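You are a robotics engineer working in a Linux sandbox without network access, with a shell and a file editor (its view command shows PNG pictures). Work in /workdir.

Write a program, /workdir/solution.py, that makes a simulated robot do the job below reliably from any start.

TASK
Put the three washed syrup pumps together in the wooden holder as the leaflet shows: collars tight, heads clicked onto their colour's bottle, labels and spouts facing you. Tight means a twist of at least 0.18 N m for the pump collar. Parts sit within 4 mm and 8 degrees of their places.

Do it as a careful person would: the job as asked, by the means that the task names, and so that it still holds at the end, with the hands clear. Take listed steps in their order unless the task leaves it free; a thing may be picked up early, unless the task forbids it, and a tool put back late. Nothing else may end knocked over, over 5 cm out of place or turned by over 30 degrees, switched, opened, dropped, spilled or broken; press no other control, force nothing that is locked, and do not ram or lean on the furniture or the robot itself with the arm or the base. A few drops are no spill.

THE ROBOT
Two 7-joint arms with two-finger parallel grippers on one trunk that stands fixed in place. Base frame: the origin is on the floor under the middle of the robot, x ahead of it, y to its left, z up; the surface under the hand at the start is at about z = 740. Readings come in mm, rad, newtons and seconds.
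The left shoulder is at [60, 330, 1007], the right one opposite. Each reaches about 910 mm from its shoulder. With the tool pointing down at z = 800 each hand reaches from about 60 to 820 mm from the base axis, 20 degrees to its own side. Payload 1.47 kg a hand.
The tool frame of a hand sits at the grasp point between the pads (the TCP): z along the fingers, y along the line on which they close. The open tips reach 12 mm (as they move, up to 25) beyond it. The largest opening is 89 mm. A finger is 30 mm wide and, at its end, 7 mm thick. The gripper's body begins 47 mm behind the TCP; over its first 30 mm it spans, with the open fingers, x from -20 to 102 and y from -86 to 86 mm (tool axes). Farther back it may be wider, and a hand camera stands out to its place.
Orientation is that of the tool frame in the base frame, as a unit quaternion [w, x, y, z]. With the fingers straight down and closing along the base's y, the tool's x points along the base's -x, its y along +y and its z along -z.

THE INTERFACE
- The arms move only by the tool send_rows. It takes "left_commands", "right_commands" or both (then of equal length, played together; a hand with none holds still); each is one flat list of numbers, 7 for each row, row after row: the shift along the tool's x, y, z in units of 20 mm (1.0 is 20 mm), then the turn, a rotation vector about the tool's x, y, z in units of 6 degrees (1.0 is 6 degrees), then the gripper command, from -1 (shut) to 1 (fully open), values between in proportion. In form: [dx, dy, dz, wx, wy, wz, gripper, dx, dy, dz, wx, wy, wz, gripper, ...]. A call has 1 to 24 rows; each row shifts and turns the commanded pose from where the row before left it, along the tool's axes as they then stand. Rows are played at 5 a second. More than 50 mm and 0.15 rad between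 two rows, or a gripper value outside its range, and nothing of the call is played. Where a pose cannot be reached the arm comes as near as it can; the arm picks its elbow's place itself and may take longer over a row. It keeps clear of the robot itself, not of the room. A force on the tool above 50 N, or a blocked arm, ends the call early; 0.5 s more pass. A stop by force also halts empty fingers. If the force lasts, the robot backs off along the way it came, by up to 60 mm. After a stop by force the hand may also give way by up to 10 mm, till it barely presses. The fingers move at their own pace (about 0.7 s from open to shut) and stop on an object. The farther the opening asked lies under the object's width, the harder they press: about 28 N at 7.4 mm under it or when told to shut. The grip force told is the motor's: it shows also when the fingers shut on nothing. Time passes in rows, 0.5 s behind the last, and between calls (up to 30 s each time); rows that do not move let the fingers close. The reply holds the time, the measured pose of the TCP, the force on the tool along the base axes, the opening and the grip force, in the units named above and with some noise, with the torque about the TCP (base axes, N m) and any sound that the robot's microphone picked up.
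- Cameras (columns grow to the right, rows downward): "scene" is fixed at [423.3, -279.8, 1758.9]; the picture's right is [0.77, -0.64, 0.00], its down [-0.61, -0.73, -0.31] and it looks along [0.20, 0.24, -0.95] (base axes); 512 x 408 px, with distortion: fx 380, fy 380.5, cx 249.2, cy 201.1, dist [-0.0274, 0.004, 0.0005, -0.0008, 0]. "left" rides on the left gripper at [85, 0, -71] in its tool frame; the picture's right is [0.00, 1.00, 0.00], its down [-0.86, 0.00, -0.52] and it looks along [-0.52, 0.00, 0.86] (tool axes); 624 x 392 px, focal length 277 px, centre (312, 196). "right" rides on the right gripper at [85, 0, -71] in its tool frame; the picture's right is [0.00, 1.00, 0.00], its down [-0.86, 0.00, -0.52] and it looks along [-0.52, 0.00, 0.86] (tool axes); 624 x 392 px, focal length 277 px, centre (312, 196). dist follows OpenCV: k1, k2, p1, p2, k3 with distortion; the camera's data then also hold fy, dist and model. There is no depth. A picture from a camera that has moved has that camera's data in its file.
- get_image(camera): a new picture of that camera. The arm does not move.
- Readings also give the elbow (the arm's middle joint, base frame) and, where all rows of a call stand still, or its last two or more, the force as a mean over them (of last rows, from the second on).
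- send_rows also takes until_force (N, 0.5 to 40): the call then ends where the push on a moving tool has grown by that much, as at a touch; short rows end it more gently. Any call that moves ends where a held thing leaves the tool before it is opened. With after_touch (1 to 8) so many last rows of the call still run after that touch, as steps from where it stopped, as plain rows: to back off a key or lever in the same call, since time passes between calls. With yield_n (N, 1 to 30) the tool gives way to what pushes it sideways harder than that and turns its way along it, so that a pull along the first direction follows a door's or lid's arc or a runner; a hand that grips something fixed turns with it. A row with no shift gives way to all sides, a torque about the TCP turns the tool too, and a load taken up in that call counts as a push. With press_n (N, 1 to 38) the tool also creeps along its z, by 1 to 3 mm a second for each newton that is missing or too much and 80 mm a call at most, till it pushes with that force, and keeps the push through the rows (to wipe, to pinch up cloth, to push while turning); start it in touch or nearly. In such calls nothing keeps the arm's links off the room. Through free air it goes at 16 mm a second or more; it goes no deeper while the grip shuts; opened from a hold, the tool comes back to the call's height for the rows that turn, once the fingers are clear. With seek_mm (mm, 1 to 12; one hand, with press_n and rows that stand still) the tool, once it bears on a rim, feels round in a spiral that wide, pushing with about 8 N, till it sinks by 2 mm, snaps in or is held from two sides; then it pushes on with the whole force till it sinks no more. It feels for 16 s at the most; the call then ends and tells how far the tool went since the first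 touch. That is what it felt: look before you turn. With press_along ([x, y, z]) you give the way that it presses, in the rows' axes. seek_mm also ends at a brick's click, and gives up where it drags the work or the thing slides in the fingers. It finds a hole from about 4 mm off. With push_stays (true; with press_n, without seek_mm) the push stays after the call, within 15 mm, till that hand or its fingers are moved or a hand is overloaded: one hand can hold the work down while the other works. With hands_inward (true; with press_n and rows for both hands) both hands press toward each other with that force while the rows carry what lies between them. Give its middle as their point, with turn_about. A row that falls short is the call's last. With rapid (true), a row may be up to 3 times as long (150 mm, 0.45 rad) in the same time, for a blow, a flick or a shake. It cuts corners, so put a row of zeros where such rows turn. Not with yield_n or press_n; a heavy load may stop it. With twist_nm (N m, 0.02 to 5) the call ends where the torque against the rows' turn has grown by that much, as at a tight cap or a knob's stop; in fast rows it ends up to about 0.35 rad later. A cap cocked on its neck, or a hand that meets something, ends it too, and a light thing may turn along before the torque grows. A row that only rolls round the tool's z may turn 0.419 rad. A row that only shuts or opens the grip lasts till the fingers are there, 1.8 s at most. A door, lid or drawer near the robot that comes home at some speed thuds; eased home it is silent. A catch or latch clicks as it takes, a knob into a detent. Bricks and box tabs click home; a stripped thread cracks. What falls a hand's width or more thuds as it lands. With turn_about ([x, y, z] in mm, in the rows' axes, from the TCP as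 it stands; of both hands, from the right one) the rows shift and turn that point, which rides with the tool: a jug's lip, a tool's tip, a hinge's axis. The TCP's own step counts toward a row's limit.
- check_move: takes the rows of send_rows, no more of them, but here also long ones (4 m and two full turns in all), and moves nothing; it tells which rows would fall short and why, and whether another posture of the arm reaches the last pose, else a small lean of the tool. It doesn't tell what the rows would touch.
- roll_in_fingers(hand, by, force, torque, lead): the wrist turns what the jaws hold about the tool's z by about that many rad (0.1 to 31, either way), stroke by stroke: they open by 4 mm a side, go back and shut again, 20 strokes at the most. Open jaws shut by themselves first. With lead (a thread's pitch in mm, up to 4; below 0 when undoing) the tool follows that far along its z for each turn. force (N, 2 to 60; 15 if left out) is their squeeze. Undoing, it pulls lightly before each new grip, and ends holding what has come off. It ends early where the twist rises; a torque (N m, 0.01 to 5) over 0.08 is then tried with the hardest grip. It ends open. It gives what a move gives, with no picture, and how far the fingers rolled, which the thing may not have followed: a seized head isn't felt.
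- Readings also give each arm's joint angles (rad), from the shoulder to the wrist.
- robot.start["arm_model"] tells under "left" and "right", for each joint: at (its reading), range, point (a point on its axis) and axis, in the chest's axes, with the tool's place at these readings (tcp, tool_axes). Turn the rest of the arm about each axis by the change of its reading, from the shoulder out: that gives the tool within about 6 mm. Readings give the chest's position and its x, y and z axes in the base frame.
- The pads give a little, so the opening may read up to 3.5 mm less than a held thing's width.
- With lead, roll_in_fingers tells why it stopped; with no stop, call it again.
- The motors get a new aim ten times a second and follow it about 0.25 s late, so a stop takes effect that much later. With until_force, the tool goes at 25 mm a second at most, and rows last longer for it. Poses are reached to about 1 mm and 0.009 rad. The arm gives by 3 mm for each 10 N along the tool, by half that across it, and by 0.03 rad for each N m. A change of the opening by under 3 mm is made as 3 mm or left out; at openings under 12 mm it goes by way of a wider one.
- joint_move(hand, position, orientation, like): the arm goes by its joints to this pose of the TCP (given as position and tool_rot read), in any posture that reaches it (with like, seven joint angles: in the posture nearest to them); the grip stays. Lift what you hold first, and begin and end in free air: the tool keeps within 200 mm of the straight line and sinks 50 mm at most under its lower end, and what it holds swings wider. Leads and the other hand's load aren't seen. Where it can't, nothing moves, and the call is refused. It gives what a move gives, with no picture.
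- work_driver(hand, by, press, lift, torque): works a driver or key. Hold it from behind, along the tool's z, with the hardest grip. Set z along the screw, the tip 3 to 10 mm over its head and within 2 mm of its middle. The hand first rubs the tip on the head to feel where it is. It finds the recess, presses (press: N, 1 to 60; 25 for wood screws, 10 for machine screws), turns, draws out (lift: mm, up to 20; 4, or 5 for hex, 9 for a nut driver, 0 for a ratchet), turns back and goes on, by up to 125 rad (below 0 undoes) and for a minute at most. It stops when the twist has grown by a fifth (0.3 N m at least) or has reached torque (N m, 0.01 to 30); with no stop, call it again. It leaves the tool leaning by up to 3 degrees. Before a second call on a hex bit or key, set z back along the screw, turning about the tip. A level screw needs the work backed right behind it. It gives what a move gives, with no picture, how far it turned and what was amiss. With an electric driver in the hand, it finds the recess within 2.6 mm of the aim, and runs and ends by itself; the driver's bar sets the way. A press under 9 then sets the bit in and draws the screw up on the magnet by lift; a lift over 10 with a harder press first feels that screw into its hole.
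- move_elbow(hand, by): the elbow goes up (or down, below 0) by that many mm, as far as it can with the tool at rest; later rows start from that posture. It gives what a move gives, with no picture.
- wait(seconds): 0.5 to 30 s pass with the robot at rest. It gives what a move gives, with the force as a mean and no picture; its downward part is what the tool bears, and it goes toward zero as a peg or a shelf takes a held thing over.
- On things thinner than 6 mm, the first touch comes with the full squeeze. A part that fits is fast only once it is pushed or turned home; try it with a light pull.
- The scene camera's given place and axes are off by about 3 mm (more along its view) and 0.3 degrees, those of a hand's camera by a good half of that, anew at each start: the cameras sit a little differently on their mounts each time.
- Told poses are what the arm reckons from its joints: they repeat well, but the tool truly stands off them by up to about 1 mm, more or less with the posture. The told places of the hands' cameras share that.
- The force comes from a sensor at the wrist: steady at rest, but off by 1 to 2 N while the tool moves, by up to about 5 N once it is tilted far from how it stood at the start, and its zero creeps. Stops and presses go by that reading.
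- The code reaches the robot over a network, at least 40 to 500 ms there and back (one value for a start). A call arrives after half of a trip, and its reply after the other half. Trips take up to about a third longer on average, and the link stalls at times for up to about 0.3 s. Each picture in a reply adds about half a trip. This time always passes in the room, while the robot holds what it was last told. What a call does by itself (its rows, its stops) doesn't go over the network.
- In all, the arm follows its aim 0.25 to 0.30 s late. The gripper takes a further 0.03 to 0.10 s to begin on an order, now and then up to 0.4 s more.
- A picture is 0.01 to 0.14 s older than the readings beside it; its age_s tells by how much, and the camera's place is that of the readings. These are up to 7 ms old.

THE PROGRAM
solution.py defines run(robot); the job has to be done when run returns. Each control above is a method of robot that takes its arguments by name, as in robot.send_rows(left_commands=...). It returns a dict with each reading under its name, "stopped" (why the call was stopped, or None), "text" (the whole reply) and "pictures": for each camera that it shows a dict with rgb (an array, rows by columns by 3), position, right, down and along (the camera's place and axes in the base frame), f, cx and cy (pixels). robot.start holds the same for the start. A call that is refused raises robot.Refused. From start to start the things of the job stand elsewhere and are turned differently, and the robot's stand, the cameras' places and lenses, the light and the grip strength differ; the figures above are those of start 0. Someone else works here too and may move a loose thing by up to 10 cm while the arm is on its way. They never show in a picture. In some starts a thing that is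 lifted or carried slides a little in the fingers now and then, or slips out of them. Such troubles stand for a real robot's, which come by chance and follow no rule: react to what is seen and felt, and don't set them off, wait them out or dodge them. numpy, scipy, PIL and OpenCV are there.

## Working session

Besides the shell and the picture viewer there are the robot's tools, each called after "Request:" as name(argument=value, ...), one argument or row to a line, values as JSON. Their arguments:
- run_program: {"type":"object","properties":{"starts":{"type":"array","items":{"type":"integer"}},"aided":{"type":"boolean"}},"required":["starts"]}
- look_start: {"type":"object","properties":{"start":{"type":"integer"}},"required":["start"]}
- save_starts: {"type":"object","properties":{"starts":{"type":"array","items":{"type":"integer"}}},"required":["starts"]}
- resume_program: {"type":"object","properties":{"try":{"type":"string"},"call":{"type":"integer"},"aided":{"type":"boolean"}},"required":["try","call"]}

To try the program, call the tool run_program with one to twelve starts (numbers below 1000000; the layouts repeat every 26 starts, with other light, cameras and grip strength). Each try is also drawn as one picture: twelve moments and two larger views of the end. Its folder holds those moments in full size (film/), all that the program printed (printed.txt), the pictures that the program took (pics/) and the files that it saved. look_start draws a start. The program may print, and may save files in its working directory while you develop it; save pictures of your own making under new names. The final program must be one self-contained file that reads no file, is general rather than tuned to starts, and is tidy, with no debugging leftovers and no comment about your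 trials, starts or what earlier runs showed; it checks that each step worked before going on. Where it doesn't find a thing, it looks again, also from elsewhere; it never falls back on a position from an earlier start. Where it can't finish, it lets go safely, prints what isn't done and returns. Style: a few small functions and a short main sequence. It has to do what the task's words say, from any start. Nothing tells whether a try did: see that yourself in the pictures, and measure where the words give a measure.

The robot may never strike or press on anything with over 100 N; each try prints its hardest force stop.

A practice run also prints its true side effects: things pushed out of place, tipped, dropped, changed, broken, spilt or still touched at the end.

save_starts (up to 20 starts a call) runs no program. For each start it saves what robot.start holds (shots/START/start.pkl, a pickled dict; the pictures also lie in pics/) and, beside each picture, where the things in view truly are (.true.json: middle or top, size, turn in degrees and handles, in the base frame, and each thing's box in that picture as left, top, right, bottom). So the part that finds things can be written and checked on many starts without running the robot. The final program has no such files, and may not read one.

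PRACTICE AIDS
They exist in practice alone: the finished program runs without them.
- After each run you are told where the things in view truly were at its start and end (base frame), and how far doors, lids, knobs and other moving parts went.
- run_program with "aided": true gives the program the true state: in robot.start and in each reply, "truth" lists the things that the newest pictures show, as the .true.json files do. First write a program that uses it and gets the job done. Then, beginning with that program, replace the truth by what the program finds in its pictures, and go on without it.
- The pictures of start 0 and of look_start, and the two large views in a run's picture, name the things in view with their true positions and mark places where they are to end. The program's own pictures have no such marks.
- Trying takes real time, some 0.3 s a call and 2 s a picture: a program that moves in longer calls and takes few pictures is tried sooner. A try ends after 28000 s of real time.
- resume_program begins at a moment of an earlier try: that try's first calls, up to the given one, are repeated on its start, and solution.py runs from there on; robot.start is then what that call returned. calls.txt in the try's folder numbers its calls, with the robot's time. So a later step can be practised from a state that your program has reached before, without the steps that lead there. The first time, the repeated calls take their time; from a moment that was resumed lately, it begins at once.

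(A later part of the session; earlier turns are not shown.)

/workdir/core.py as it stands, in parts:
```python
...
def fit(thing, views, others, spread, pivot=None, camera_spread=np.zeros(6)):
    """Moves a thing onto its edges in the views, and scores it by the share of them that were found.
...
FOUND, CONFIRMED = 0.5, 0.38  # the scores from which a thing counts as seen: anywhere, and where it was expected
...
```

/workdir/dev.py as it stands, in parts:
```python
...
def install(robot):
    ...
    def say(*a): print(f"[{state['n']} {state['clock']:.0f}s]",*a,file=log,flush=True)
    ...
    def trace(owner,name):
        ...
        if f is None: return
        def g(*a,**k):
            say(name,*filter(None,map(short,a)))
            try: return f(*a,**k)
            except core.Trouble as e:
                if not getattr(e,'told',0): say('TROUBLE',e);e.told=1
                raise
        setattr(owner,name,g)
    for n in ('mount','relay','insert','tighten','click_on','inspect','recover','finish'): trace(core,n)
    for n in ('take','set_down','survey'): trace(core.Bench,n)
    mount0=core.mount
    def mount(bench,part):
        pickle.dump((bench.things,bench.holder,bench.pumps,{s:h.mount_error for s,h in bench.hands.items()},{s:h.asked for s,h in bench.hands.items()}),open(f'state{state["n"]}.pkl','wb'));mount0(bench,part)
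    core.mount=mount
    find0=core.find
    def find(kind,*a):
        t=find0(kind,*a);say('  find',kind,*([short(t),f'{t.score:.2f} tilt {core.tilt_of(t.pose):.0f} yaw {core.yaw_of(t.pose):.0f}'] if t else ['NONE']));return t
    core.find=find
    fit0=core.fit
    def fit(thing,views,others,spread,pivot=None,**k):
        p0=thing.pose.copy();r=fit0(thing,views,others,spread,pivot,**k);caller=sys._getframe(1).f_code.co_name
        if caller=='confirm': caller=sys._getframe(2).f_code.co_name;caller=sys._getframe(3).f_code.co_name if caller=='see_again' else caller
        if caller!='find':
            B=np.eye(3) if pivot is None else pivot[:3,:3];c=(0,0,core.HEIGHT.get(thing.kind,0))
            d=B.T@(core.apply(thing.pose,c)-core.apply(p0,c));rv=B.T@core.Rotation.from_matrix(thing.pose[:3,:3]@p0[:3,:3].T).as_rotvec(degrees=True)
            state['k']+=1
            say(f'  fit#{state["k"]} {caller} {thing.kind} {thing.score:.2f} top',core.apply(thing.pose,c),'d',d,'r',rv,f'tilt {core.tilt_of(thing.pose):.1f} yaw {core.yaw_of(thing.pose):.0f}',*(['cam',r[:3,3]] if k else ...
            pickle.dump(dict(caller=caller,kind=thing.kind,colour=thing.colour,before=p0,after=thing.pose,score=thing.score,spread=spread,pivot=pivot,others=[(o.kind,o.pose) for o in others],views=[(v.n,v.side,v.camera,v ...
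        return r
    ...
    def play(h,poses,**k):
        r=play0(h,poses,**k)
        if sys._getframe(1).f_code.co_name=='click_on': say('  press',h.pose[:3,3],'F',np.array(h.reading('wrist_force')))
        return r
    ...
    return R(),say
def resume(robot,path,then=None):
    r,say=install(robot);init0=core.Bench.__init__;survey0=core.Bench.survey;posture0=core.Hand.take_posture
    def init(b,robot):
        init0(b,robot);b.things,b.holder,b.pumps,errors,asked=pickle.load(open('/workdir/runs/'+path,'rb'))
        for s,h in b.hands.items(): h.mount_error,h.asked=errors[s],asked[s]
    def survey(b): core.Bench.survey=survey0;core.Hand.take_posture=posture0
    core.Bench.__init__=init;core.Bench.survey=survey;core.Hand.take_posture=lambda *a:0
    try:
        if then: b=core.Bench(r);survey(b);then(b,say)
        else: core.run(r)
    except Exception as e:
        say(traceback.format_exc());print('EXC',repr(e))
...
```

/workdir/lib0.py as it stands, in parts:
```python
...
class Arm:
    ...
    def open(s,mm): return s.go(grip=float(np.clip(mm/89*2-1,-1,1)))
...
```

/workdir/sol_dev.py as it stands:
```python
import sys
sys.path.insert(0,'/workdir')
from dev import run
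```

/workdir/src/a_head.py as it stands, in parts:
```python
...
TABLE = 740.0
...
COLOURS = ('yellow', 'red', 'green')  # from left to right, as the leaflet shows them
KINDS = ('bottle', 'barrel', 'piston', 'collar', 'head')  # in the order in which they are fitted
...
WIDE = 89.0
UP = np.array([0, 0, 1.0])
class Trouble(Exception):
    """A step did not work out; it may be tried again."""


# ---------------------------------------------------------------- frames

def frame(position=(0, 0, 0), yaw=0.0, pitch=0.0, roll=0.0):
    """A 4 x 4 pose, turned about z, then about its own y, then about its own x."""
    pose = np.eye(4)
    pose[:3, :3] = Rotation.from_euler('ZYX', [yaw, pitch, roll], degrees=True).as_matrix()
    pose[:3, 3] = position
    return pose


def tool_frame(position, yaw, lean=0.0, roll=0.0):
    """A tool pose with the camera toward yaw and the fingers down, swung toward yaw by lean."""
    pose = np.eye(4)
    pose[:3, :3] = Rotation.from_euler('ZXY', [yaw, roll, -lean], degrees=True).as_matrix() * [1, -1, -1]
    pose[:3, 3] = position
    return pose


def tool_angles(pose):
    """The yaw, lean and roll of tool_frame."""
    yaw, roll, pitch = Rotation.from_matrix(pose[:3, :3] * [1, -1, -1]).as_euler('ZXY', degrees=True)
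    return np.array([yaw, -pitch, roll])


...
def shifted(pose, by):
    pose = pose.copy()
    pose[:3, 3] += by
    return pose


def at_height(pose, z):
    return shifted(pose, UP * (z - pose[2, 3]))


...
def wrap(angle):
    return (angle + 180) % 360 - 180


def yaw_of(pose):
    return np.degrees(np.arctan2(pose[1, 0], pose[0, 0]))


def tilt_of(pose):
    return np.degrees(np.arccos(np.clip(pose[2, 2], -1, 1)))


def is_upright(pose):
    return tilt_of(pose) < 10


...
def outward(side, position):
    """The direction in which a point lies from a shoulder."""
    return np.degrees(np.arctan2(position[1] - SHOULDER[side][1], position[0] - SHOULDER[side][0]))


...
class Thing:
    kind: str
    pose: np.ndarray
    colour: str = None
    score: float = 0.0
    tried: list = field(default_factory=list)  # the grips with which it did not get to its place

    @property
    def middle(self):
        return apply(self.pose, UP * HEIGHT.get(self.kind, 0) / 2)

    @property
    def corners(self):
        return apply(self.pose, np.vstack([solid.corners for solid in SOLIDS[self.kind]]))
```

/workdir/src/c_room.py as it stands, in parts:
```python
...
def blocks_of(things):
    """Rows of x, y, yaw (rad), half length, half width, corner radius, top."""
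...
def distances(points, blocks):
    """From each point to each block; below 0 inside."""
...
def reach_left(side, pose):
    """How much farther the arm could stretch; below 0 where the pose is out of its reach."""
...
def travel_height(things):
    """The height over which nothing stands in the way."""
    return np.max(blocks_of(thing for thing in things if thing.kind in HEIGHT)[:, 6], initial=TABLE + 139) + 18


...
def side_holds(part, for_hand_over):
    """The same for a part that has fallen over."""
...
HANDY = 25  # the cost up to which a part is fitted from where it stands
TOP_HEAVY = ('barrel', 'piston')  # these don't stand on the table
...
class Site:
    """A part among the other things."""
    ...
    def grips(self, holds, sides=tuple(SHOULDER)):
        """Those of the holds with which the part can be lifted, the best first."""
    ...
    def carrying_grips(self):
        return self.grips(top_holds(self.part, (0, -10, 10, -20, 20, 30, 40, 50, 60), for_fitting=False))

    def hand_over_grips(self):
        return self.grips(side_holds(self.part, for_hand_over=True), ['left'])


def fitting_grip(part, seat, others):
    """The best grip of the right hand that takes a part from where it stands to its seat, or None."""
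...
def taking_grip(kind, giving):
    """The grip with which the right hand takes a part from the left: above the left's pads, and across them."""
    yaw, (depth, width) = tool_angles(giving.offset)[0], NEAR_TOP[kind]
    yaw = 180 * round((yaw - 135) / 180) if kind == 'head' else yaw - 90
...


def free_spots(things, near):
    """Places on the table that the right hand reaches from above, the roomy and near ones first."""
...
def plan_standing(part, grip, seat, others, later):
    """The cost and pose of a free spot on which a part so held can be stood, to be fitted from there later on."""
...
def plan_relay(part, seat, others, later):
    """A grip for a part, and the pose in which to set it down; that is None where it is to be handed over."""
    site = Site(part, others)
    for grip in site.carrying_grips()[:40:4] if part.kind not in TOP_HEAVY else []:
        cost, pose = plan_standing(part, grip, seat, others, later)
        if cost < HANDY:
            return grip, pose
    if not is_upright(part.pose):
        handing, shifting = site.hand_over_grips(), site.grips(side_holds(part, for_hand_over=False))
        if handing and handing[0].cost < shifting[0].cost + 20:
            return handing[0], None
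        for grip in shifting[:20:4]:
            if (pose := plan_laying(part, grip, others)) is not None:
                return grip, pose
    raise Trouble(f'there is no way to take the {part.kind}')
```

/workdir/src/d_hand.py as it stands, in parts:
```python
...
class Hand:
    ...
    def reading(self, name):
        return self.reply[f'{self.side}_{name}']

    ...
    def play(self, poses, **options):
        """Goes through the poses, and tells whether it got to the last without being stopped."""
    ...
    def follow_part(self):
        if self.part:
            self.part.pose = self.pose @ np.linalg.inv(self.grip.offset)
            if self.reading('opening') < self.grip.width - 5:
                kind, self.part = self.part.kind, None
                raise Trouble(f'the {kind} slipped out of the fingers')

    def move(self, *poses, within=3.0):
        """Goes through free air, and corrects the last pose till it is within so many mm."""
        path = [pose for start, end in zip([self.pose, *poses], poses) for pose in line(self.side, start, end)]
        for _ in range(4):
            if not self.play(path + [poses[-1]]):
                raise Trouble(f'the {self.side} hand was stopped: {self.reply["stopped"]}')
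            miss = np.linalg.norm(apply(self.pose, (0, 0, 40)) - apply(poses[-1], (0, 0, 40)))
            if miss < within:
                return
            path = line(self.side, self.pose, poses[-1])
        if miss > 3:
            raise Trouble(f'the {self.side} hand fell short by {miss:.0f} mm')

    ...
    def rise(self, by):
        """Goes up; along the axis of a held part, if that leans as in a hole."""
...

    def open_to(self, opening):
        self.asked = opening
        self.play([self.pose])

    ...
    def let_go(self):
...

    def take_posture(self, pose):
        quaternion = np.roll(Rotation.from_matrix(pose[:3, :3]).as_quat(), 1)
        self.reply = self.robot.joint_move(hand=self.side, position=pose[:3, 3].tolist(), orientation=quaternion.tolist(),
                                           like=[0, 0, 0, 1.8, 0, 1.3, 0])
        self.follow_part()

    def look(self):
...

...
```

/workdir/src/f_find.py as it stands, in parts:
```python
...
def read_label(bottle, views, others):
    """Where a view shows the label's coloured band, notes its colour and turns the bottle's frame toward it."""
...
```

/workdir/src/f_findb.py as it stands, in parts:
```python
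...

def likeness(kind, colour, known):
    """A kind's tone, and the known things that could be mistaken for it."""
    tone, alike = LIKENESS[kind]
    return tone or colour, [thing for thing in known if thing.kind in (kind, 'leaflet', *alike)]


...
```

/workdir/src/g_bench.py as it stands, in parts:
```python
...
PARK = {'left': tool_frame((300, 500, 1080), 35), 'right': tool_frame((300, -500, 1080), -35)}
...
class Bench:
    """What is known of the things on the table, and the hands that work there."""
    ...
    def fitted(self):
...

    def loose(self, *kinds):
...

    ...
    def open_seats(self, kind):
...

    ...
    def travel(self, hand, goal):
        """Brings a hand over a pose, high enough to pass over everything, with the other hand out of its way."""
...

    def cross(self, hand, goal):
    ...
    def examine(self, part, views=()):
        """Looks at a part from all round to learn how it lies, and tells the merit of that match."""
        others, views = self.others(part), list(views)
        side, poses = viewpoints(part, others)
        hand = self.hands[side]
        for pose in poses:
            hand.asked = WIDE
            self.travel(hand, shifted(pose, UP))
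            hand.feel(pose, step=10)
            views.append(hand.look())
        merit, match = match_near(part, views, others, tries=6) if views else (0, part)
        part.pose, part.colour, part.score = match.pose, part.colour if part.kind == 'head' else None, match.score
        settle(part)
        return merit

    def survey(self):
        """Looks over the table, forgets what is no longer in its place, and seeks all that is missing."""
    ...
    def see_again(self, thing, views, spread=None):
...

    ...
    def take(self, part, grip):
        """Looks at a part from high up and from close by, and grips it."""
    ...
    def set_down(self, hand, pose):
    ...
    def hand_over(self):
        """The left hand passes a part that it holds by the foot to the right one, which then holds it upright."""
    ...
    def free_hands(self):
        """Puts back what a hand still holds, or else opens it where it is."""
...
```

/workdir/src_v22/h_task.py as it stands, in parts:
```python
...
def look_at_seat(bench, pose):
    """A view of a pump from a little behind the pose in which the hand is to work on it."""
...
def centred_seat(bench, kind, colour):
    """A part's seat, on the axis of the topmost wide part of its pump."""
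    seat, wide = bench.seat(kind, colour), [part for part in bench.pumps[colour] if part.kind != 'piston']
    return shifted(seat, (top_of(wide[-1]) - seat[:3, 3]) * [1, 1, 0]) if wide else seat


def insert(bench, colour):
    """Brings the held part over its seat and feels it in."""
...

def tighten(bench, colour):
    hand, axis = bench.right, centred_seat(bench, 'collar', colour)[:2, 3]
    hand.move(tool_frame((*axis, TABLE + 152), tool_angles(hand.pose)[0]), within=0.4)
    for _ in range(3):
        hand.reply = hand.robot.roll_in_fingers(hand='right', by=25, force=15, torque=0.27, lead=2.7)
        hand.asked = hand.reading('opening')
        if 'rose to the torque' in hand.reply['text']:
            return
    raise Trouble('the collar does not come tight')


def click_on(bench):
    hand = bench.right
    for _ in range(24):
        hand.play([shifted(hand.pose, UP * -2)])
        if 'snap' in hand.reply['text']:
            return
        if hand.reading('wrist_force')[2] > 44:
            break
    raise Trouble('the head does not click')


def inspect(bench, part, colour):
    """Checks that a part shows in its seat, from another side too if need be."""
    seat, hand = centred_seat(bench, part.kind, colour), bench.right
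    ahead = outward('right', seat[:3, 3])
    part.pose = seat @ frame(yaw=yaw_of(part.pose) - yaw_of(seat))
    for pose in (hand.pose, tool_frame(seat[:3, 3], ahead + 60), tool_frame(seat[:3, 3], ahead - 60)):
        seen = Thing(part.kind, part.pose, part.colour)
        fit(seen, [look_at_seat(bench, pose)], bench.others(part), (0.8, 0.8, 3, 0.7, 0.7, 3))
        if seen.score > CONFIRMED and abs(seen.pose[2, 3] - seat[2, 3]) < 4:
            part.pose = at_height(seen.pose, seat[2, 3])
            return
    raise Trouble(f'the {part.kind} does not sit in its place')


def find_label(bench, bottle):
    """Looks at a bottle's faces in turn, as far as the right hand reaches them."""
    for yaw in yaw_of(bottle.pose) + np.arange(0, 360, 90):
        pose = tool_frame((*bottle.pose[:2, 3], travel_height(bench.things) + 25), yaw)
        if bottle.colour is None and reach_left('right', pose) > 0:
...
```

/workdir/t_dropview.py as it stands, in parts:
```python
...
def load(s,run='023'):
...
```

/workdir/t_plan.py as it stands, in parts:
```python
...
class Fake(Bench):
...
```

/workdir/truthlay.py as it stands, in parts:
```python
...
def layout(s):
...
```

```bash
cd /workdir; python - <<'EOF'
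def sub(p,a,b):
    s=open(p).read();assert s.count(a)==1,(p,a,s.count(a));open(p,'w').write(s.replace(a,b))
sub('src/a_head.py','''    """A step did not work out; it may be tried again."""
''','''    """A step did not work out; it may be tried again."""


class Short(Trouble):
    """An arm did not get all the way to a pose."""
''')
sub('src/a_head.py','''    tried: list''','''    lost: bool = False  # its pose can't be trusted
    tried: list''')
sub('src/d_hand.py',"raise Trouble(f'the {self.side} hand fell short","raise Short(f'the {self.side} hand fell short")
sub('src/d_hand.py','''                kind, self.part = self.part.kind, None
                raise Trouble(f'the {kind} slipped out of the fingers')''','''                part, self.part = self.part, None
                part.lost = True
                raise Trouble(f'the {part.kind} slipped out of the fingers')''')
sub('src/d_hand.py','''        self.asked = opening
''','''        self.asked = min(opening, WIDE)
''')
sub('src/g_bench.py','self.travel(hand, shifted(pose, UP))','self.travel(hand, pose)')
sub('src/f_findb.py','''

def likeness''','''LIKELY, SURE = 1.15, 1.5  # merits of a match, which is the sum of its edge score and its cover


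def likeness''')
p='src/h_task.py';s=open(p).read()
s=s[:s.index('def tighten')]+'''def tighten(bench, colour):
    """Screws the collar down to the torque. If that comes too soon, the collar is cocked, and it is undone again."""
    hand, axis, rolled = bench.right, centred_seat(bench, 'collar', colour)[:2, 3], 0
    hand.move(tool_frame((*axis, TABLE + 152), tool_angles(hand.pose)[0]), within=0.4)
    for _ in range(3):
        rolled += hand.roll(25, torque=0.27, lead=2.7)
        if 'rose to the torque' in hand.reply['text']:
            if rolled > 12:
                return
            break
    hand.roll(-min(rolled + 2, 25), torque=0.5, lead=-2.7)
    hand.let_go()
    raise Trouble('the collar does not screw on')


def click_on(bench):
    hand = bench.right
    for _ in range(24):
        hand.play([shifted(hand.pose, UP * -2)])
        push = hand.reading('wrist_force')[2]
        if 'snap' in hand.reply['text']:
            return hand.rise(0.3 * push)
        if push > 44:
            break
    raise Trouble('the head does not click')


def inspect(bench, part, colour):
    """Checks that a part shows in its seat, from another side too if need be."""
    seat, hand = centred_seat(bench, part.kind, colour), bench.right
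    ahead = outward('right', seat[:3, 3])
    part.pose = seat @ frame(yaw=yaw_of(part.pose) - yaw_of(seat))
    for pose in (hand.pose, tool_frame(seat[:3, 3], ahead + 60), tool_frame(seat[:3, 3], ahead - 60)):
        seen = Thing(part.kind, part.pose, part.colour)
        fit(seen, [look_at_seat(bench, pose)], bench.others(part), (0.8, 0.8, 3, 0.7, 0.7, 8 if part.kind == 'head' else 3))
        if seen.score > CONFIRMED and abs(seen.pose[2, 3] - seat[2, 3]) < 5:
            part.pose = at_height(seen.pose, seat[2, 3])
            return
    part.lost = True
    raise Trouble(f'the {part.kind} does not sit in its place')


def straighten(bench, colour):
    """Turns a pump's head till its spout faces the robot."""
    head, seat, hand = bench.pumps[colour][-1], bench.seat('head', colour), bench.right
    for _ in range(3):
        error = wrap(yaw_of(seat) - yaw_of(head.pose))
        if abs(error) < 3.5 or not (grip := fitting_grip(head, seat, bench.others(head))):
            break
        bench.take(head, grip)
        hand.part = None
        head.pose = head.pose @ frame(yaw=yaw_of(seat) - yaw_of(head.pose))
        hand.move(head.pose @ grip.offset)
        hand.let_go()
        inspect(bench, head, colour)
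    if abs(wrap(yaw_of(seat) - yaw_of(head.pose))) > 6:
        raise Trouble(f'the {colour} spout does not face the front')


def find_label(bench, bottle):
    """Looks at a bottle's faces in turn, as far as the right hand reaches them."""
    for yaw in yaw_of(bottle.pose) + np.arange(0, 360, 90):
        pose = tool_frame((*bottle.pose[:2, 3], travel_height(bench.things) + 25), yaw)
        if bottle.colour is None and reach_left('right', pose) > 0:
            bench.right.asked = WIDE
            bench.travel(bench.right, pose)
            views = [bench.right.look()]
            bench.see_again(bottle, views)
            read_label(bottle, views, bench.others(bottle))


def before_fitting(bench, part):
    """The other things as they will stand when a part's turn comes."""
    step = KINDS.index(part.kind)
    coming = [Thing(kind, bench.seat(kind, colour)) for colour, pump in bench.pumps.items()
              for kind in KINDS[len(pump):step + (part.kind == 'head' and colour != part.colour)]]
    return [thing for thing in bench.others(part) if thing not in bench.loose(*KINDS[:step])] + coming


def relay(bench, part, seat):
    """Takes a part one step nearer to being fitted: to a free spot, and from hand to hand if it has fallen over."""
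    others, later, fallen = bench.others(part), before_fitting(bench, part), not is_upright(part.pose)
    grip, pose = plan_relay(part, seat, others, later)
    hand = bench.hands[grip.side]
    bench.take(part, grip)
    hand.rise(30)
    if pose is None:
        bench.hand_over()
        if part.kind in TOP_HEAVY:
            return
        hand = bench.right
        pose = plan_standing(part, hand.grip, seat, others, later)[1]
    bench.set_down(hand, hand.origin if pose is None else pose)
    part.tried.clear()
    if fallen and bench.examine(part) < LIKELY:
        part.lost = True
        raise Trouble(f'the {part.kind} is not where it was put')


def ease_of(part, others):
    """The cost of the best grip on a part. A fallen one may be in the way, and so ranks first."""
    site = Site(part, others)
    if is_upright(part.pose):
        return min((grip.cost for grip in site.carrying_grips()), default=np.inf)
    return min((grip.cost - 100 for grip in site.carrying_grips() + site.shifting_grips()), default=np.inf)


def clear_the_way(bench):
    """Carries off the small parts that the growing pumps would hem in."""
    for part in bench.loose('collar', 'head'):
        if distances(part.pose[None, :3, 3], blocks_of([bench.holder])).min() < 220:
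            if ease_of(part, bench.others(part)) + 15 < ease_of(part, before_fitting(bench, part)):
                relay(bench, part, bench.seat(part.kind, part.colour or 'red'))


def pick_up(bench, part):
    """Gets a part into the right hand, ready to be fitted, and tells the colour of the pump that it is for."""
    for _ in range(6):
        if part.kind == 'bottle' and is_upright(part.pose):
            find_label(bench, part)
        colour = part.colour or next(iter(bench.open_seats(part.kind)))
        seat = bench.seat(part.kind, colour)
        grip = fitting_grip(part, seat, bench.others(part))
        if grip and (part.colour or part.kind != 'bottle') and (grip.cost < HANDY or part.kind in TOP_HEAVY):
            bench.take(part, grip)
            bench.right.rise(30)
        else:
            relay(bench, part, seat)
        if bench.right.part:
            return colour
    raise Trouble(f'the {part.kind} does not come to hand')


def mount(bench, part):
    for colour, seat in bench.open_seats(part.kind).items():
        if part.kind in TOP_HEAVY and np.linalg.norm(part.middle - Thing(part.kind, seat).middle) < 6:
            return bench.pumps[colour].append(part)  # it has dropped into its seat
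    colour = pick_up(bench, part)
    insert(bench, colour)
    if part.kind == 'head':
        click_on(bench)
    bench.right.let_go()
    if part.kind == 'collar':
        tighten(bench, colour)
    if part.kind in ('collar', 'head'):  # it is fast now, whatever the pictures say
        bench.pumps[colour].append(part)
    inspect(bench, part, colour)
    if part not in bench.fitted():
        bench.pumps[colour].append(part)


def assemble(bench):
    while (step := min(len(pump) for pump in bench.pumps.values())) < len(KINDS):
        kind = KINDS[step]
        if kind == 'bottle':
            clear_the_way(bench)
        if not bench.loose(kind):
            raise Trouble(f'a {kind} is not to be seen')
        mount(bench, min(bench.loose(kind), key=lambda part: ease_of(part, bench.others(part))))
    for colour in COLOURS:
        straighten(bench, colour)


def leave(bench):
    bench.free_hands()
    for hand in bench.hands.values():
        bench.cross(hand, PARK[hand.side])


def run(robot):
    bench = Bench(robot)
    for hand in bench.hands.values():
        hand.take_posture(PARK[hand.side])
    setbacks = []
    while setbacks.count(len(bench.fitted())) < 7:
        try:
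            bench.free_hands()
            bench.survey()
            assemble(bench)
            break
        except (Trouble, robot.Refused) as trouble:
            print(f'Setback: {trouble}.')
            setbacks.append(len(bench.fitted()))
    leave(bench)
    for colour, pump in bench.pumps.items():
        if len(pump) < len(KINDS):
            print(f'Not done: the {colour} pump lacks its {", ".join(KINDS[len(pump):])}.')
'''
s=s.replace('''[part for part in bench.pumps[colour] if part.kind != 'piston']
    return''','''[part for part in bench.pumps[colour][:KINDS.index(kind)] if part.kind != 'piston']
    return''')
open(p,'w').write(s)
sub('src/c_room.py','''        handing, shifting = site.hand_over_grips(), site.grips(side_holds(part, for_hand_over=False))''','''        handing, shifting = site.hand_over_grips(), site.shifting_grips()''')
sub('src/c_room.py','''    def hand_over_grips(self):''','''    def shifting_grips(self):
        return self.grips(side_holds(self.part, for_hand_over=False))

    def hand_over_grips(self):''')
sub('src/d_hand.py','''    def take_posture(self, pose):''','''    def roll(self, by, torque, lead):
        """Screws what stands between the fingers by so many rad or up to the torque, and tells how far."""
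        self.reply = self.robot.roll_in_fingers(hand=self.side, by=by, force=15, torque=torque, lead=lead)
        self.asked = self.reading('opening')
        return abs(self.reply['fingers rolled'])

    def take_posture(self, pose):''')
EOF
./build.sh; grep -A3 'rolled: 18.5' runs/022_start321/log.txt | cut -c1-220; cat t_plan.py
```

```text
[397 950s]    ! None fingers rolled: 18.5 | strokes: 7
[398 972s]    ! the twist at the wrist rose to the torque asked for fingers rolled: 0.349 | strokes: 2
[398 972s] inspect collar:None@[ 550.2 -240.4  864. ] green
[400 973s]   fit#95 inspect collar 0.89 top [ 552.  -239.3  883.7] d [1.8 1.1 2.2] r [-0.2  1.  -0.3] tilt 1.0 yaw 19
"""Planner check without the robot: parts are teleported."""
import sys,time,numpy as np,core,truthlay
from core import *
np.set_printoptions(precision=0,suppress=True)
class FakeHand:
    def __init__(s,side): s.side=side;s.part=None
    def rise(s,by): pass
    def let_go(s): s.part=None
class Fake(Bench):
    def __init__(s,T):
        s.things=T;s.holder=[t for t in T if t.kind=='holder'][0];s.pumps={c:[] for c in COLOURS};s.hands={k:FakeHand(k) for k in SHOULDER};s.right=s.hands['right'];s.log=[];s.bare=None
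    def take(s,part,grip):
        h=s.hands[grip.side];h.part,h.grip=part,grip;P=part.pose@grip.offset;site=Site(part,s.others(part))
        room=clearance(grip.side,P,grip.opening,site.blocks,site.own);s.last=f'{part.kind[:3]}{(part.colour or " ")[0]}:{grip.side[0]} c{grip.cost:.0f} l{tool_angles(P)[1]:.0f} w{grip.width:.0f} r{room:.0f}'
        if grip.cost>30 or room<7: s.log.append(s.last)
    def set_down(s,hand,pose): hand.part.pose=pose;hand.part=None;s.relays+=1
def insert(b,colour):
    p=b.right.part;seat=b.seat(p.kind,colour);c,t=Site(Thing(p.kind,seat),b.others(p)).best_turn(b.right.grip);assert c<np.inf;p.pose=seat
core.insert=insert
for n in ('click_on','tighten','inspect','find_label'): setattr(core,n,lambda *a:None)
def shuffle(T,rng):
    for _ in range(300):
        t=rng.choice([t for t in T if t.kind in('bottle','collar','head') and t.pose[2,3]<745]);a=rng.uniform(0,7);P=shifted(t.pose,rng.uniform(30,100)*np.array([np.cos(a),np.sin(a),0]))@frame(yaw=rng.uniform(-30,30))
        pts=apply(P,np.vstack([s.corners for s in SOLIDS[t.kind]]));pts[:,2]=741
        if distances(pts,blocks_of([o for o in T if o is not t])[1:]).min()>15 and 320<P[0,3]<850: t.pose=P;return
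if __name__=='__main__':
  for s in range(int(sys.argv[1]),int(sys.argv[2]),2):
    T=truthlay.layout(s);rng=np.random.default_rng(s)
    if s>=26:
        for _ in range(2): shuffle(T,rng)
    b=Fake(T);b.relays=0;t0=time.time()
    try: assemble(b);r='ok'
    except Trouble as e: r=f'FAIL {e} '+str([(t.kind,t.pose[:2,3]-b.holder.pose[:2,3],round(yaw_of(t.pose))) for t in b.loose(*KINDS)][-3:])
    print(s,r,b.relays,f'{time.time()-t0:.0f}s',' | '.join(b.log),flush=True)
```

```bash
cd /workdir; python - <<'EOF'
def sub(p,a,b):
    s=open(p).read();assert s.count(a)==1,(p,a,s.count(a));open(p,'w').write(s.replace(a,b))
p='t_plan.py'
sub(p,"s.right=s.hands['right'];","s.right=s.hands['right'];s.left=s.hands['left'];")
sub(p,"def insert(b,colour):","""    def hand_over(s):
        part=s.left.part;s.left.part=None;s.right.part=part;s.right.grip=taking_grip(part.kind,s.left.grip);part.pose=MEETING;s.log.append('HO '+s.last)
        s.right.origin=frame(free_spots(s.others(part),MEETING[:3,3])[0],-tool_angles(s.right.grip.offset)[0])
    def examine(s,part): return 2
def insert(b,colour):""")
sub(p,"'find_label')","'find_label','straighten')")
sub(p,"blocks_of([o for o in T if o is not t])[1:]","blocks_of([o for o in T if o is not t])")
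p='dev.py'
sub(p,"    for n in ('mount','relay','insert','tighten','click_on','inspect','recover','finish'): trace(core,n)\n    for n in ('take','set_down','survey'): trace(core.Bench,n)",
"""    for n in ('mount','relay','insert','tighten','click_on','inspect','straighten'): trace(core,n)
    for n in ('take','set_down','survey','hand_over'): trace(core.Bench,n)
    match0=core.match_near
    def match_near(guess,views,known,**k):
        m,t=match0(guess,views,known,**k);close=sys._getframe(1).f_code.co_name=='examine'
        if close:
            state['k']+=1;say(f'  examine#{state["k"]}',t.kind,'guess',guess.middle,'->',t.middle,f'merit {m:.2f} edge {t.score:.2f} tilt {core.tilt_of(t.pose):.0f} views {len(views)}')
            pickle.dump(dict(caller='examine',kind=t.kind,colour=t.colour,before=guess.pose,after=t.pose,score=t.score,spread=None,pivot=None,others=[(o.kind,o.pose) for o in known],views=[(v.n,v.side,v.camera,v.tool,v.opening) for v in views]),open(f'fit{state["k"]:03d}.pkl','wb'))
        else: state.setdefault('hints',[]).append(f'{m:.2f}@{t.middle.round()}')
        return m,t
    core.match_near=match_near
    search0=core.Bench.search
    def search(b,kind,colour,views):
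        say('search',kind,colour);state['hints']=[]
        pickle.dump((kind,colour,b.things,b.last_seen,[(v.n,v.side,v.camera,v.tool,v.opening) for v in views]),open(f'search{state["n"]}.pkl','wb'))
        search0(b,kind,colour,views);say('  hints',' '.join(sorted(state['hints'])[::-1][:5]))
    core.Bench.search=search
    post0=core.Hand.take_posture
    def take_posture(h,pose):
        post0(h,pose);say('  posture',h.side,pose[:3,3],np.array(h.reading('joint angles')))
    core.Hand.take_posture=take_posture
    rng=np.random.default_rng(int(robot.start['pictures']['scene']['rgb'].astype(int).sum())%100000) if robot.start.get('pictures',{}).get('scene') else np.random.default_rng(1)
    import json;todo=json.load(open('/workdir/inject.json'))
    rise0=core.Hand.rise
    def rise(h,by):
        rise0(h,by);state['lifted']=by==30 and h.part and h.part.kind in todo and core.is_upright(h.part.pose) and rng.random()<0.6
    core.Hand.rise=rise""")
sub(p,"        if caller!='find':","        if caller not in('find','match_near'):")
sub(p,"        r=play0(h,poses,**k)\n","""        if state.get('lifted') and h.part and len(poses)>3:
            state['lifted']=False;todo.remove(h.part.kind);n=min(len(poses)-2,int(rng.choice([2,3,3,4,5,6,8,11])));part=h.part
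            steps=[np.linalg.inv(a)@c for a,c in zip([h.pose]+poses,poses[:n+2])]
            rows=[[*s[:3,3]/20,*core.Rotation.from_matrix(s[:3,:3]).as_rotvec(degrees=True)/6,-1 if j<n else 2*(h.grip.width+8)/89-1] for j,s in enumerate(steps)]
            h.robot.send_rows(**{h.side+'_commands':np.ravel(rows).tolist()});say('INJECT drop',part.kind,'row',n)
            h.reply=h.robot.send_rows(**{h.side+'_commands':[0,0,0,0,0,0,-1]});h.follow_part()
        r=play0(h,poses,**k)
        if abs(h.reading('joint angles')[4])>2: say('  wound',h.side,np.array(h.reading('joint angles')))
""")
sub(p,"{s:h.asked for s,h in bench.hands.items()})","{s:h.asked for s,h in bench.hands.items()},bench.last_seen)")
sub(p,"errors,asked=pickle","errors,asked,b.last_seen=pickle")
sub(p,"    mount0=core.mount\n    def mount(bench,part):\n        pickle.dump(","    def keep(bench):\n        pickle.dump(")
sub(p,"'wb'));mount0(bench,part)\n    core.mount=mount","'wb'))\n    mount0=core.mount;survey00=core.Bench.survey\n    def mount(bench,part): keep(bench);mount0(bench,part)\n    def survey(bench): keep(bench);survey00(bench)\n    core.mount=mount;core.Bench.survey=survey")
sub(p,"def resume(robot,path,then=None):","def resume(robot,path,then=None,resurvey=False):")
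sub(p,"    def survey(b): core.Bench.survey=survey0;core.Hand.take_posture=posture0","    def survey(b):\n        core.Bench.survey=survey0;core.Hand.take_posture=posture0\n        if resurvey: survey0(b)")
EOF
cat > t_plan2.py <<'EOF'
"""Planner check: one part lies fallen at a random place near its way."""
from t_plan import *
def fall(T,kind,rng):
    holder=[t for t in T if t.kind=='holder'][0]
    t=rng.choice([t for t in T if t.kind==kind]);src=t.pose[:3,3].copy()
    while 1:
        at=src+(holder.pose[:3,3]-src)*rng.uniform(0,0.7)+rng.normal(0,50,3)
        state={'bottle':[(90,0)],'barrel':[(85,0)],'piston':[(93,0)],'collar':[(90,0),(180,0)],'head':[(180,0),(12,90),(12,-90),(8,67)]}[kind]
        p,r=state[rng.integers(len(state))];t.pose=frame(at,rng.uniform(0,360),p,r);t.pose=shifted(t.pose,(*(at-t.middle)[:2],TABLE-t.corners[:,2].min()))
        if distances(t.corners,blocks_of([o for o in T if o is not t])).min()>0 and at[0]>300: return t
if __name__=='__main__':
  for s in range(int(sys.argv[1]),int(sys.argv[2]),2):
    out=[]
    for kind in KINDS:
        T=truthlay.layout(s);rng=np.random.default_rng(s*5+len(kind));b=Fake(T);b.relays=0;t0=time.time()
        for k in KINDS[:KINDS.index(kind)]:
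            for t,c in zip(b.loose(k),COLOURS): t.pose=b.seat(k,c);b.pumps[c].append(t)
        t=fall(T,kind,rng);at=t.middle;tl=tilt_of(t.pose);near=distances(t.corners,blocks_of(b.others(t))).min()
        try: pick_up(b,t);out.append(f'{kind[:3]} {b.relays} {time.time()-t0:.0f}s')
        except Trouble as e: out.append(f'{kind} FAIL {at} tilt {tl:.0f} near {near:.0f} grips {len(Site(t,b.others(t)).shifting_grips())} {str(e)[:12]}')
    print(s,' | '.join(out),flush=True)
EOF
export OMP_NUM_THREADS=1 OPENBLAS_NUM_THREADS=1; (python t_plan2.py 0 26 > v/o0.txt 2>&1 & python t_plan2.py 1 26 > v/o7.txt 2>&1; wait); cat v/o0.txt v/o7.txt
```

```text
0 bot 1 0s | bar 1 2s | pis 0 1s | col 1 2s | head FAIL [757.  53. 753.] tilt 67 near 31 grips 0 there is no 
2 bottle FAIL [786.  81. 764.] tilt 90 near 29 grips 0 there is no  | barrel FAIL [ 679. -297.  749.] tilt 85 near 18 grips 0 there is no  | piston FAIL [ 553. -408.  746.] tilt 93 near 20 grips 0 there is no  | col 1 2s | hea 2 1s
4 bot 1 0s | bar 1 2s | piston FAIL [ 614. -264.  746.] tilt 93 near 5 grips 0 there is no  | col 2 1s | hea 1 0s
6 bot 2 0s | bar 1 2s | pis 1 2s | col 1 1s | hea 1 1s
8 bot 1 0s | barrel FAIL [ 612. -133.  749.] tilt 85 near 3 grips 0 there is no  | pis 1 2s | col 1 2s | hea 1 0s
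10 bot 2 0s | bar 1 2s | pis 1 2s | col 2 1s | hea 1 1s
12 bot 2 0s | barrel FAIL [ 736. -421.  749.] tilt 85 near 4 grips 0 there is no  | piston FAIL [ 592. -364.  746.] tilt 93 near 8 grips 0 there is no  | col 1 1s | head FAIL [575. 116. 753.] tilt 67 near 6 grips 0 there is no 
14 bot 1 0s | bar 1 2s | pis 1 2s | col 1 2s | hea 2 1s
16 bot 1 0s | bar 1 2s | piston FAIL [ 641. -305.  746.] tilt 93 near 20 grips 0 there is no  | col 1 2s | hea 2 1s
18 bot 2 0s | barrel FAIL [ 649. -238.  749.] tilt 85 near 4 grips 0 there is no  | pis 1 2s | col 1 2s | hea 2 1s
20 bot 1 0s | barrel FAIL [ 659. -170.  749.] tilt 85 near 3 grips 0 there is no  | pis 1 2s | col 1 2s | hea 2 1s
22 bottle FAIL [760. -30. 764.] tilt 90 near 11 grips 0 there is no  | barrel FAIL [ 530. -347.  749.] tilt 85 near 0 grips 0 there is no  | pis 1 2s | col 2 2s | hea 2 1s
24 bot 2 1s | bar 0 1s | piston FAIL [470.  -2. 746.] tilt 93 near 14 grips 0 there is no  | col 1 2s | hea 2 1s
1 bot 2 0s | barrel FAIL [ 670. -220.  749.] tilt 85 near 1 grips 0 there is no  | piston FAIL [ 430. -267.  746.] tilt 93 near 13 grips 0 there is no  | col 1 2s | hea 2 1s
3 bot 2 0s | bar 1 2s | pis 0 1s | col 1 2s | hea 2 1s
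5 bot 2 0s | bar 1 2s | pis 1 2s | col 2 2s | hea 1 1s
7 bot 1 0s | bar 1 2s | pis 1 2s | collar FAIL [ 622. -168.  753.] tilt 180 near 3 grips 0 there is no  | hea 2 1s
9 bot 2 0s | bar 1 2s | piston FAIL [ 498. -284.  746.] tilt 93 near 2 grips 0 there is no  | col 1 2s | hea 2 1s
11 bot 2 0s | barrel FAIL [ 778. -304.  749.] tilt 85 near 1 grips 0 there is no  | pis 1 2s | col 2 4s | hea 2 1s
13 bot 1 0s | barrel FAIL [ 640. -312.  749.] tilt 85 near 2 grips 0 there is no  | piston FAIL [ 509. -438.  746.] tilt 93 near 5 grips 0 there is no  | col 1 1s | hea 2 1s
15 bot 2 0s | bar 1 2s | pis 1 2s | col 2 2s | hea 2 1s
17 bot 2 0s | bar 1 2s | pis 1 2s | col 1 1s | hea 1 0s
19 bot 1 0s | barrel FAIL [ 670. -242.  749.] tilt 85 near 3 grips 0 there is no  | pis 1 2s | col 1 1s | head FAIL [565. -25. 753.] tilt 90 near 2 grips 0 there is no 
21 bottle FAIL [731. -94. 764.] tilt 90 near 13 grips 0 there is no  | barrel FAIL [ 741. -360.  749.] tilt 85 near 1 grips 0 there is no  | pis 1 2s | col 1 1s | hea 2 1s
23 bot 2 0s | barrel FAIL [ 664. -113.  749.] tilt 85 near 15 grips 0 there is no  | pis 1 2s | collar FAIL [ 664. -111.  753.] tilt 180 near 8 grips 0 there is no  | hea 1 1s
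25 bot 2 0s | bar 0 1s | piston FAIL [ 431. -401.  746.] tilt 93 near 2 grips 0 there is no  | collar FAIL [ 610. -230.  753.] tilt 180 near 5 grips 0 there is no  | hea 1 1s
```

```bash
cd /workdir && cp sol_dev.py solution.py && echo '[]' > inject.json && cat build.sh && wc -l src/*.py && cat src/a_head.py src/b_shapes.py
```

```text
#!/bin/bash
cd /workdir; cat src/*.py > core.py
  123 src/a_head.py
   90 src/b_shapes.py
  284 src/c_room.py
  120 src/d_hand.py
  172 src/e_view.py
  106 src/f_find.py
  102 src/f_findb.py
  245 src/g_bench.py
  241 src/h_task.py
 1483 total
"""Puts three syrup pumps together in their wooden holder, in the order of the leaflet.

The right hand does all the fitting, with a fresh close look before each grip and each fit. A part that it can't
take from straight above is first carried to a free spot by whichever hand reaches it.
Lengths are in mm and angles in degrees. A part's frame has its origin at the foot of its axis, z up along the
axis and x toward the label or spout.
"""
from dataclasses import dataclass, field
from itertools import cycle, product

import cv2
import numpy as np
from scipy.ndimage import gaussian_filter1d
from scipy.spatial import ConvexHull
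from scipy.spatial.transform import Rotation

TABLE = 740.0
HOLDER_TOP = TABLE + 35.5
POCKET_PITCH = 90.0
COLOURS = ('yellow', 'red', 'green')  # from left to right, as the leaflet shows them
KINDS = ('bottle', 'barrel', 'piston', 'collar', 'head')  # in the order in which they are fitted
HEIGHT = {'bottle': 126, 'barrel': 125, 'piston': 64, 'collar': 27, 'head': 24}
SEAT = {'bottle': TABLE + 4, 'barrel': TABLE + 14, 'piston': TABLE + 109, 'collar': TABLE + 114.5, 'head': TABLE + 161}
SHOULDER = {'left': np.array([60, 330, 1007.0]), 'right': np.array([60, -330, 1007.0])}
WIDE = 89.0
UP = np.array([0, 0, 1.0])


class Trouble(Exception):
    """A step did not work out; it may be tried again."""


class Short(Trouble):
    """An arm did not get all the way to a pose."""


# ---------------------------------------------------------------- frames

def frame(position=(0, 0, 0), yaw=0.0, pitch=0.0, roll=0.0):
    """A 4 x 4 pose, turned about z, then about its own y, then about its own x."""
    pose = np.eye(4)
    pose[:3, :3] = Rotation.from_euler('ZYX', [yaw, pitch, roll], degrees=True).as_matrix()
    pose[:3, 3] = position
    return pose


def tool_frame(position, yaw, lean=0.0, roll=0.0):
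    """A tool pose with the camera toward yaw and the fingers down, swung toward yaw by lean."""
    pose = np.eye(4)
    pose[:3, :3] = Rotation.from_euler('ZXY', [yaw, roll, -lean], degrees=True).as_matrix() * [1, -1, -1]
    pose[:3, 3] = position
    return pose


def tool_angles(pose):
    """The yaw, lean and roll of tool_frame."""
    yaw, roll, pitch = Rotation.from_matrix(pose[:3, :3] * [1, -1, -1]).as_euler('ZXY', degrees=True)
    return np.array([yaw, -pitch, roll])


def nudged(by):
    """A pose from three shifts and a rotation vector."""
    pose = frame(by[:3])
    pose[:3, :3] = Rotation.from_rotvec(by[3:], degrees=True).as_matrix()
    return pose


def shifted(pose, by):
    pose = pose.copy()
    pose[:3, 3] += by
    return pose


def at_height(pose, z):
    return shifted(pose, UP * (z - pose[2, 3]))


def apply(pose, points):
    return np.asarray(points, float) @ pose[:3, :3].T + pose[:3, 3]


def wrap(angle):
    return (angle + 180) % 360 - 180


def yaw_of(pose):
    return np.degrees(np.arctan2(pose[1, 0], pose[0, 0]))


def tilt_of(pose):
    return np.degrees(np.arccos(np.clip(pose[2, 2], -1, 1)))


def is_upright(pose):
    return tilt_of(pose) < 10


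def gap(pose, other):
    """The level distance between two poses."""
    return np.hypot(*(pose[:2, 3] - other[:2, 3]))


def outward(side, position):
    """The direction in which a point lies from a shoulder."""
    return np.degrees(np.arctan2(position[1] - SHOULDER[side][1], position[0] - SHOULDER[side][0]))


@dataclass(eq=False)
class Thing:
    kind: str
    pose: np.ndarray
    colour: str = None
    score: float = 0.0
    lost: bool = False  # its pose can't be trusted
    tried: list = field(default_factory=list)  # the grips with which it did not get to its place

    @property
    def middle(self):
        return apply(self.pose, UP * HEIGHT.get(self.kind, 0) / 2)

    @property
    def corners(self):
        return apply(self.pose, np.vstack([solid.corners for solid in SOLIDS[self.kind]]))


# ---------------------------------------------------------------- shapes of the things

def oblong(length, width, z, corner=0.0, y=0.0):
    """A level outline with these half sizes and rounded corners."""
    angles = np.radians(np.arange(5, 360, 10) if corner else np.arange(45, 360, 90))
    way = np.column_stack([np.cos(angles), np.sin(angles)])
    points = np.sign(way) * [length - corner, width - corner] + corner * way + [0, y]
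    return np.column_stack([points, np.full(len(points), z)])


def ring(radius, z):
    return oblong(radius, radius, z, radius)


class Solid:
    """A convex body between two outlines, of which those named in rims show as edges."""

    def __init__(self, low, high, rims=(0, 1)):
        self.ends, self.rims = np.array([low, high]), rims
        self.corners = np.vstack(self.ends)
        self.middle = self.corners.mean(axis=0)
        self.radius = np.linalg.norm(self.corners - self.middle, axis=1).max()
        self.planes = np.unique(ConvexHull(self.corners).equations.round(4), axis=0)

    def edges(self, eye):
        """The lines that may show from this viewpoint, as pairs of points."""
        low, high = self.ends
        facing = np.sum(np.cross(np.roll(low, -1, 0) - low, high - low) * (eye - low), axis=1) > 0
        turning = (facing != np.roll(facing, 1)) | (len(low) == 4)
        return np.concatenate([np.stack([low, high], 1)[turning]] + [loop(self.ends[k]) for k in self.rims])

    def hides(self, points, eye):
        depth = points @ self.planes[:, :3].T + self.planes[:, 3] + 0.15
        slope = (eye - points) @ self.planes[:, :3].T
        crossing = -depth / np.where(slope == 0, 1e-9, slope)
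        enters = np.where(slope < 0, crossing, 0).max(axis=1).clip(0)
        leaves = np.where(slope >= 0, crossing, 1).min(axis=1).clip(None, 1)
        return enters < leaves


def loop(outline):
    return np.stack([outline, np.roll(outline, -1, 0)], 1)


def rod(radius, low, high, rims=(0, 1)):
    return Solid(ring(radius, low), ring(radius, high), rims)


def slab(length, width, low, high):
    return Solid(oblong(length, width, low), oblong(length, width, high))


def pipe(radius, start, end):
    way = np.subtract(end, start)
    pose = frame(start, pitch=np.degrees(np.arctan2(way[0], way[2])))
    return Solid(apply(pose, ring(radius, 0)), apply(pose, ring(radius, np.linalg.norm(way))), ())


SOLIDS = {
    'bottle': [Solid(oblong(24.3, 24.3, 3, 7), oblong(24.3, 24.3, 96, 7), (0,)),
               Solid(oblong(24.3, 24.3, 96, 7), oblong(20.7, 20.7, 103, 7), ()), rod(13.4, 103, 126, (1,))],
    'barrel': [rod(3.3, 0, 76, (0,)), Solid(ring(5, 82), ring(10.2, 92), ()), rod(10.2, 92, 116.4, ()), rod(13.7, 116.4, 125.2)],
    'piston': [rod(5.5, 0, 19, ()), rod(6.5, 19, 27.6), rod(4.8, 27.6, 61.6, ()), Solid(ring(4.8, 61.6), ring(3.4, 64), (1,))],
    'collar': [Solid(ring(17.85, 0.4), ring(17.5, 26.1))],
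    'head': [rod(8.7, 0, 12.3, (0,)), rod(12.9, 12.3, 23.7), pipe(3.1, (12, 0, 18.4), (46.5, 0, 17.2)),
             pipe(3, (46.5, 0, 17.2), (46.5, 0, 9))],
    'holder': [slab(37.5, 134.4, 0, 35.5)],
    'stand': [slab(85, 25, 127, 130), slab(85, 40, 0, 3)] + [Solid(*(oblong(1.5, 25, z) + (x, 0, 0) for z in (3, 127))) for x in (-83.5, 83.5)],
    'rack': [slab(80, 25, 0, 24)],
    'board': [slab(85, 25, 0, 12)],
    'leaflet': [Solid(oblong(110, 235, 0) + (105, 0, 0), oblong(110, 235, 105) + (105, 0, 0)),
                Solid(oblong(100, 220, 100) + (115, 0, 0), oblong(20, 220, 380) + (195, 0, 0))],
}
HOLES = {'bottle': [ring(10.9, 126)], 'barrel': [ring(8.3, 125.2)], 'collar': [ring(5.4, 27.2), ring(15.3, 0.3)],
         'head': [ring(5, 0)], 'holder': [oblong(26, 26, 35.5, y=y) for y in (-POCKET_PITCH, 0, POCKET_PITCH)]}


def tip_reach(opening):
    """How far the fingertips stand beyond the TCP; they swing forward as they close."""
    return np.sqrt(55 ** 2 - (opening / 2 - 9) ** 2) - 30


def finger_solids(opening):
    """Bodies in the tool frame that amply cover the pads and their links."""
    y, tip = opening / 2, tip_reach(opening)
    outlines = [(16, 5.5, tip + 2, y + 4), (17, 10, tip - 40, y + 8.5), (17, 13, tip - 48, y + 12), (17, 22, -62, 42)]
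    return [Solid(*(oblong(length, width, z, y=side * middle) for length, width, z, middle in pair))
            for side in (-1, 1) for pair in zip(outlines, outlines[1:])]
```

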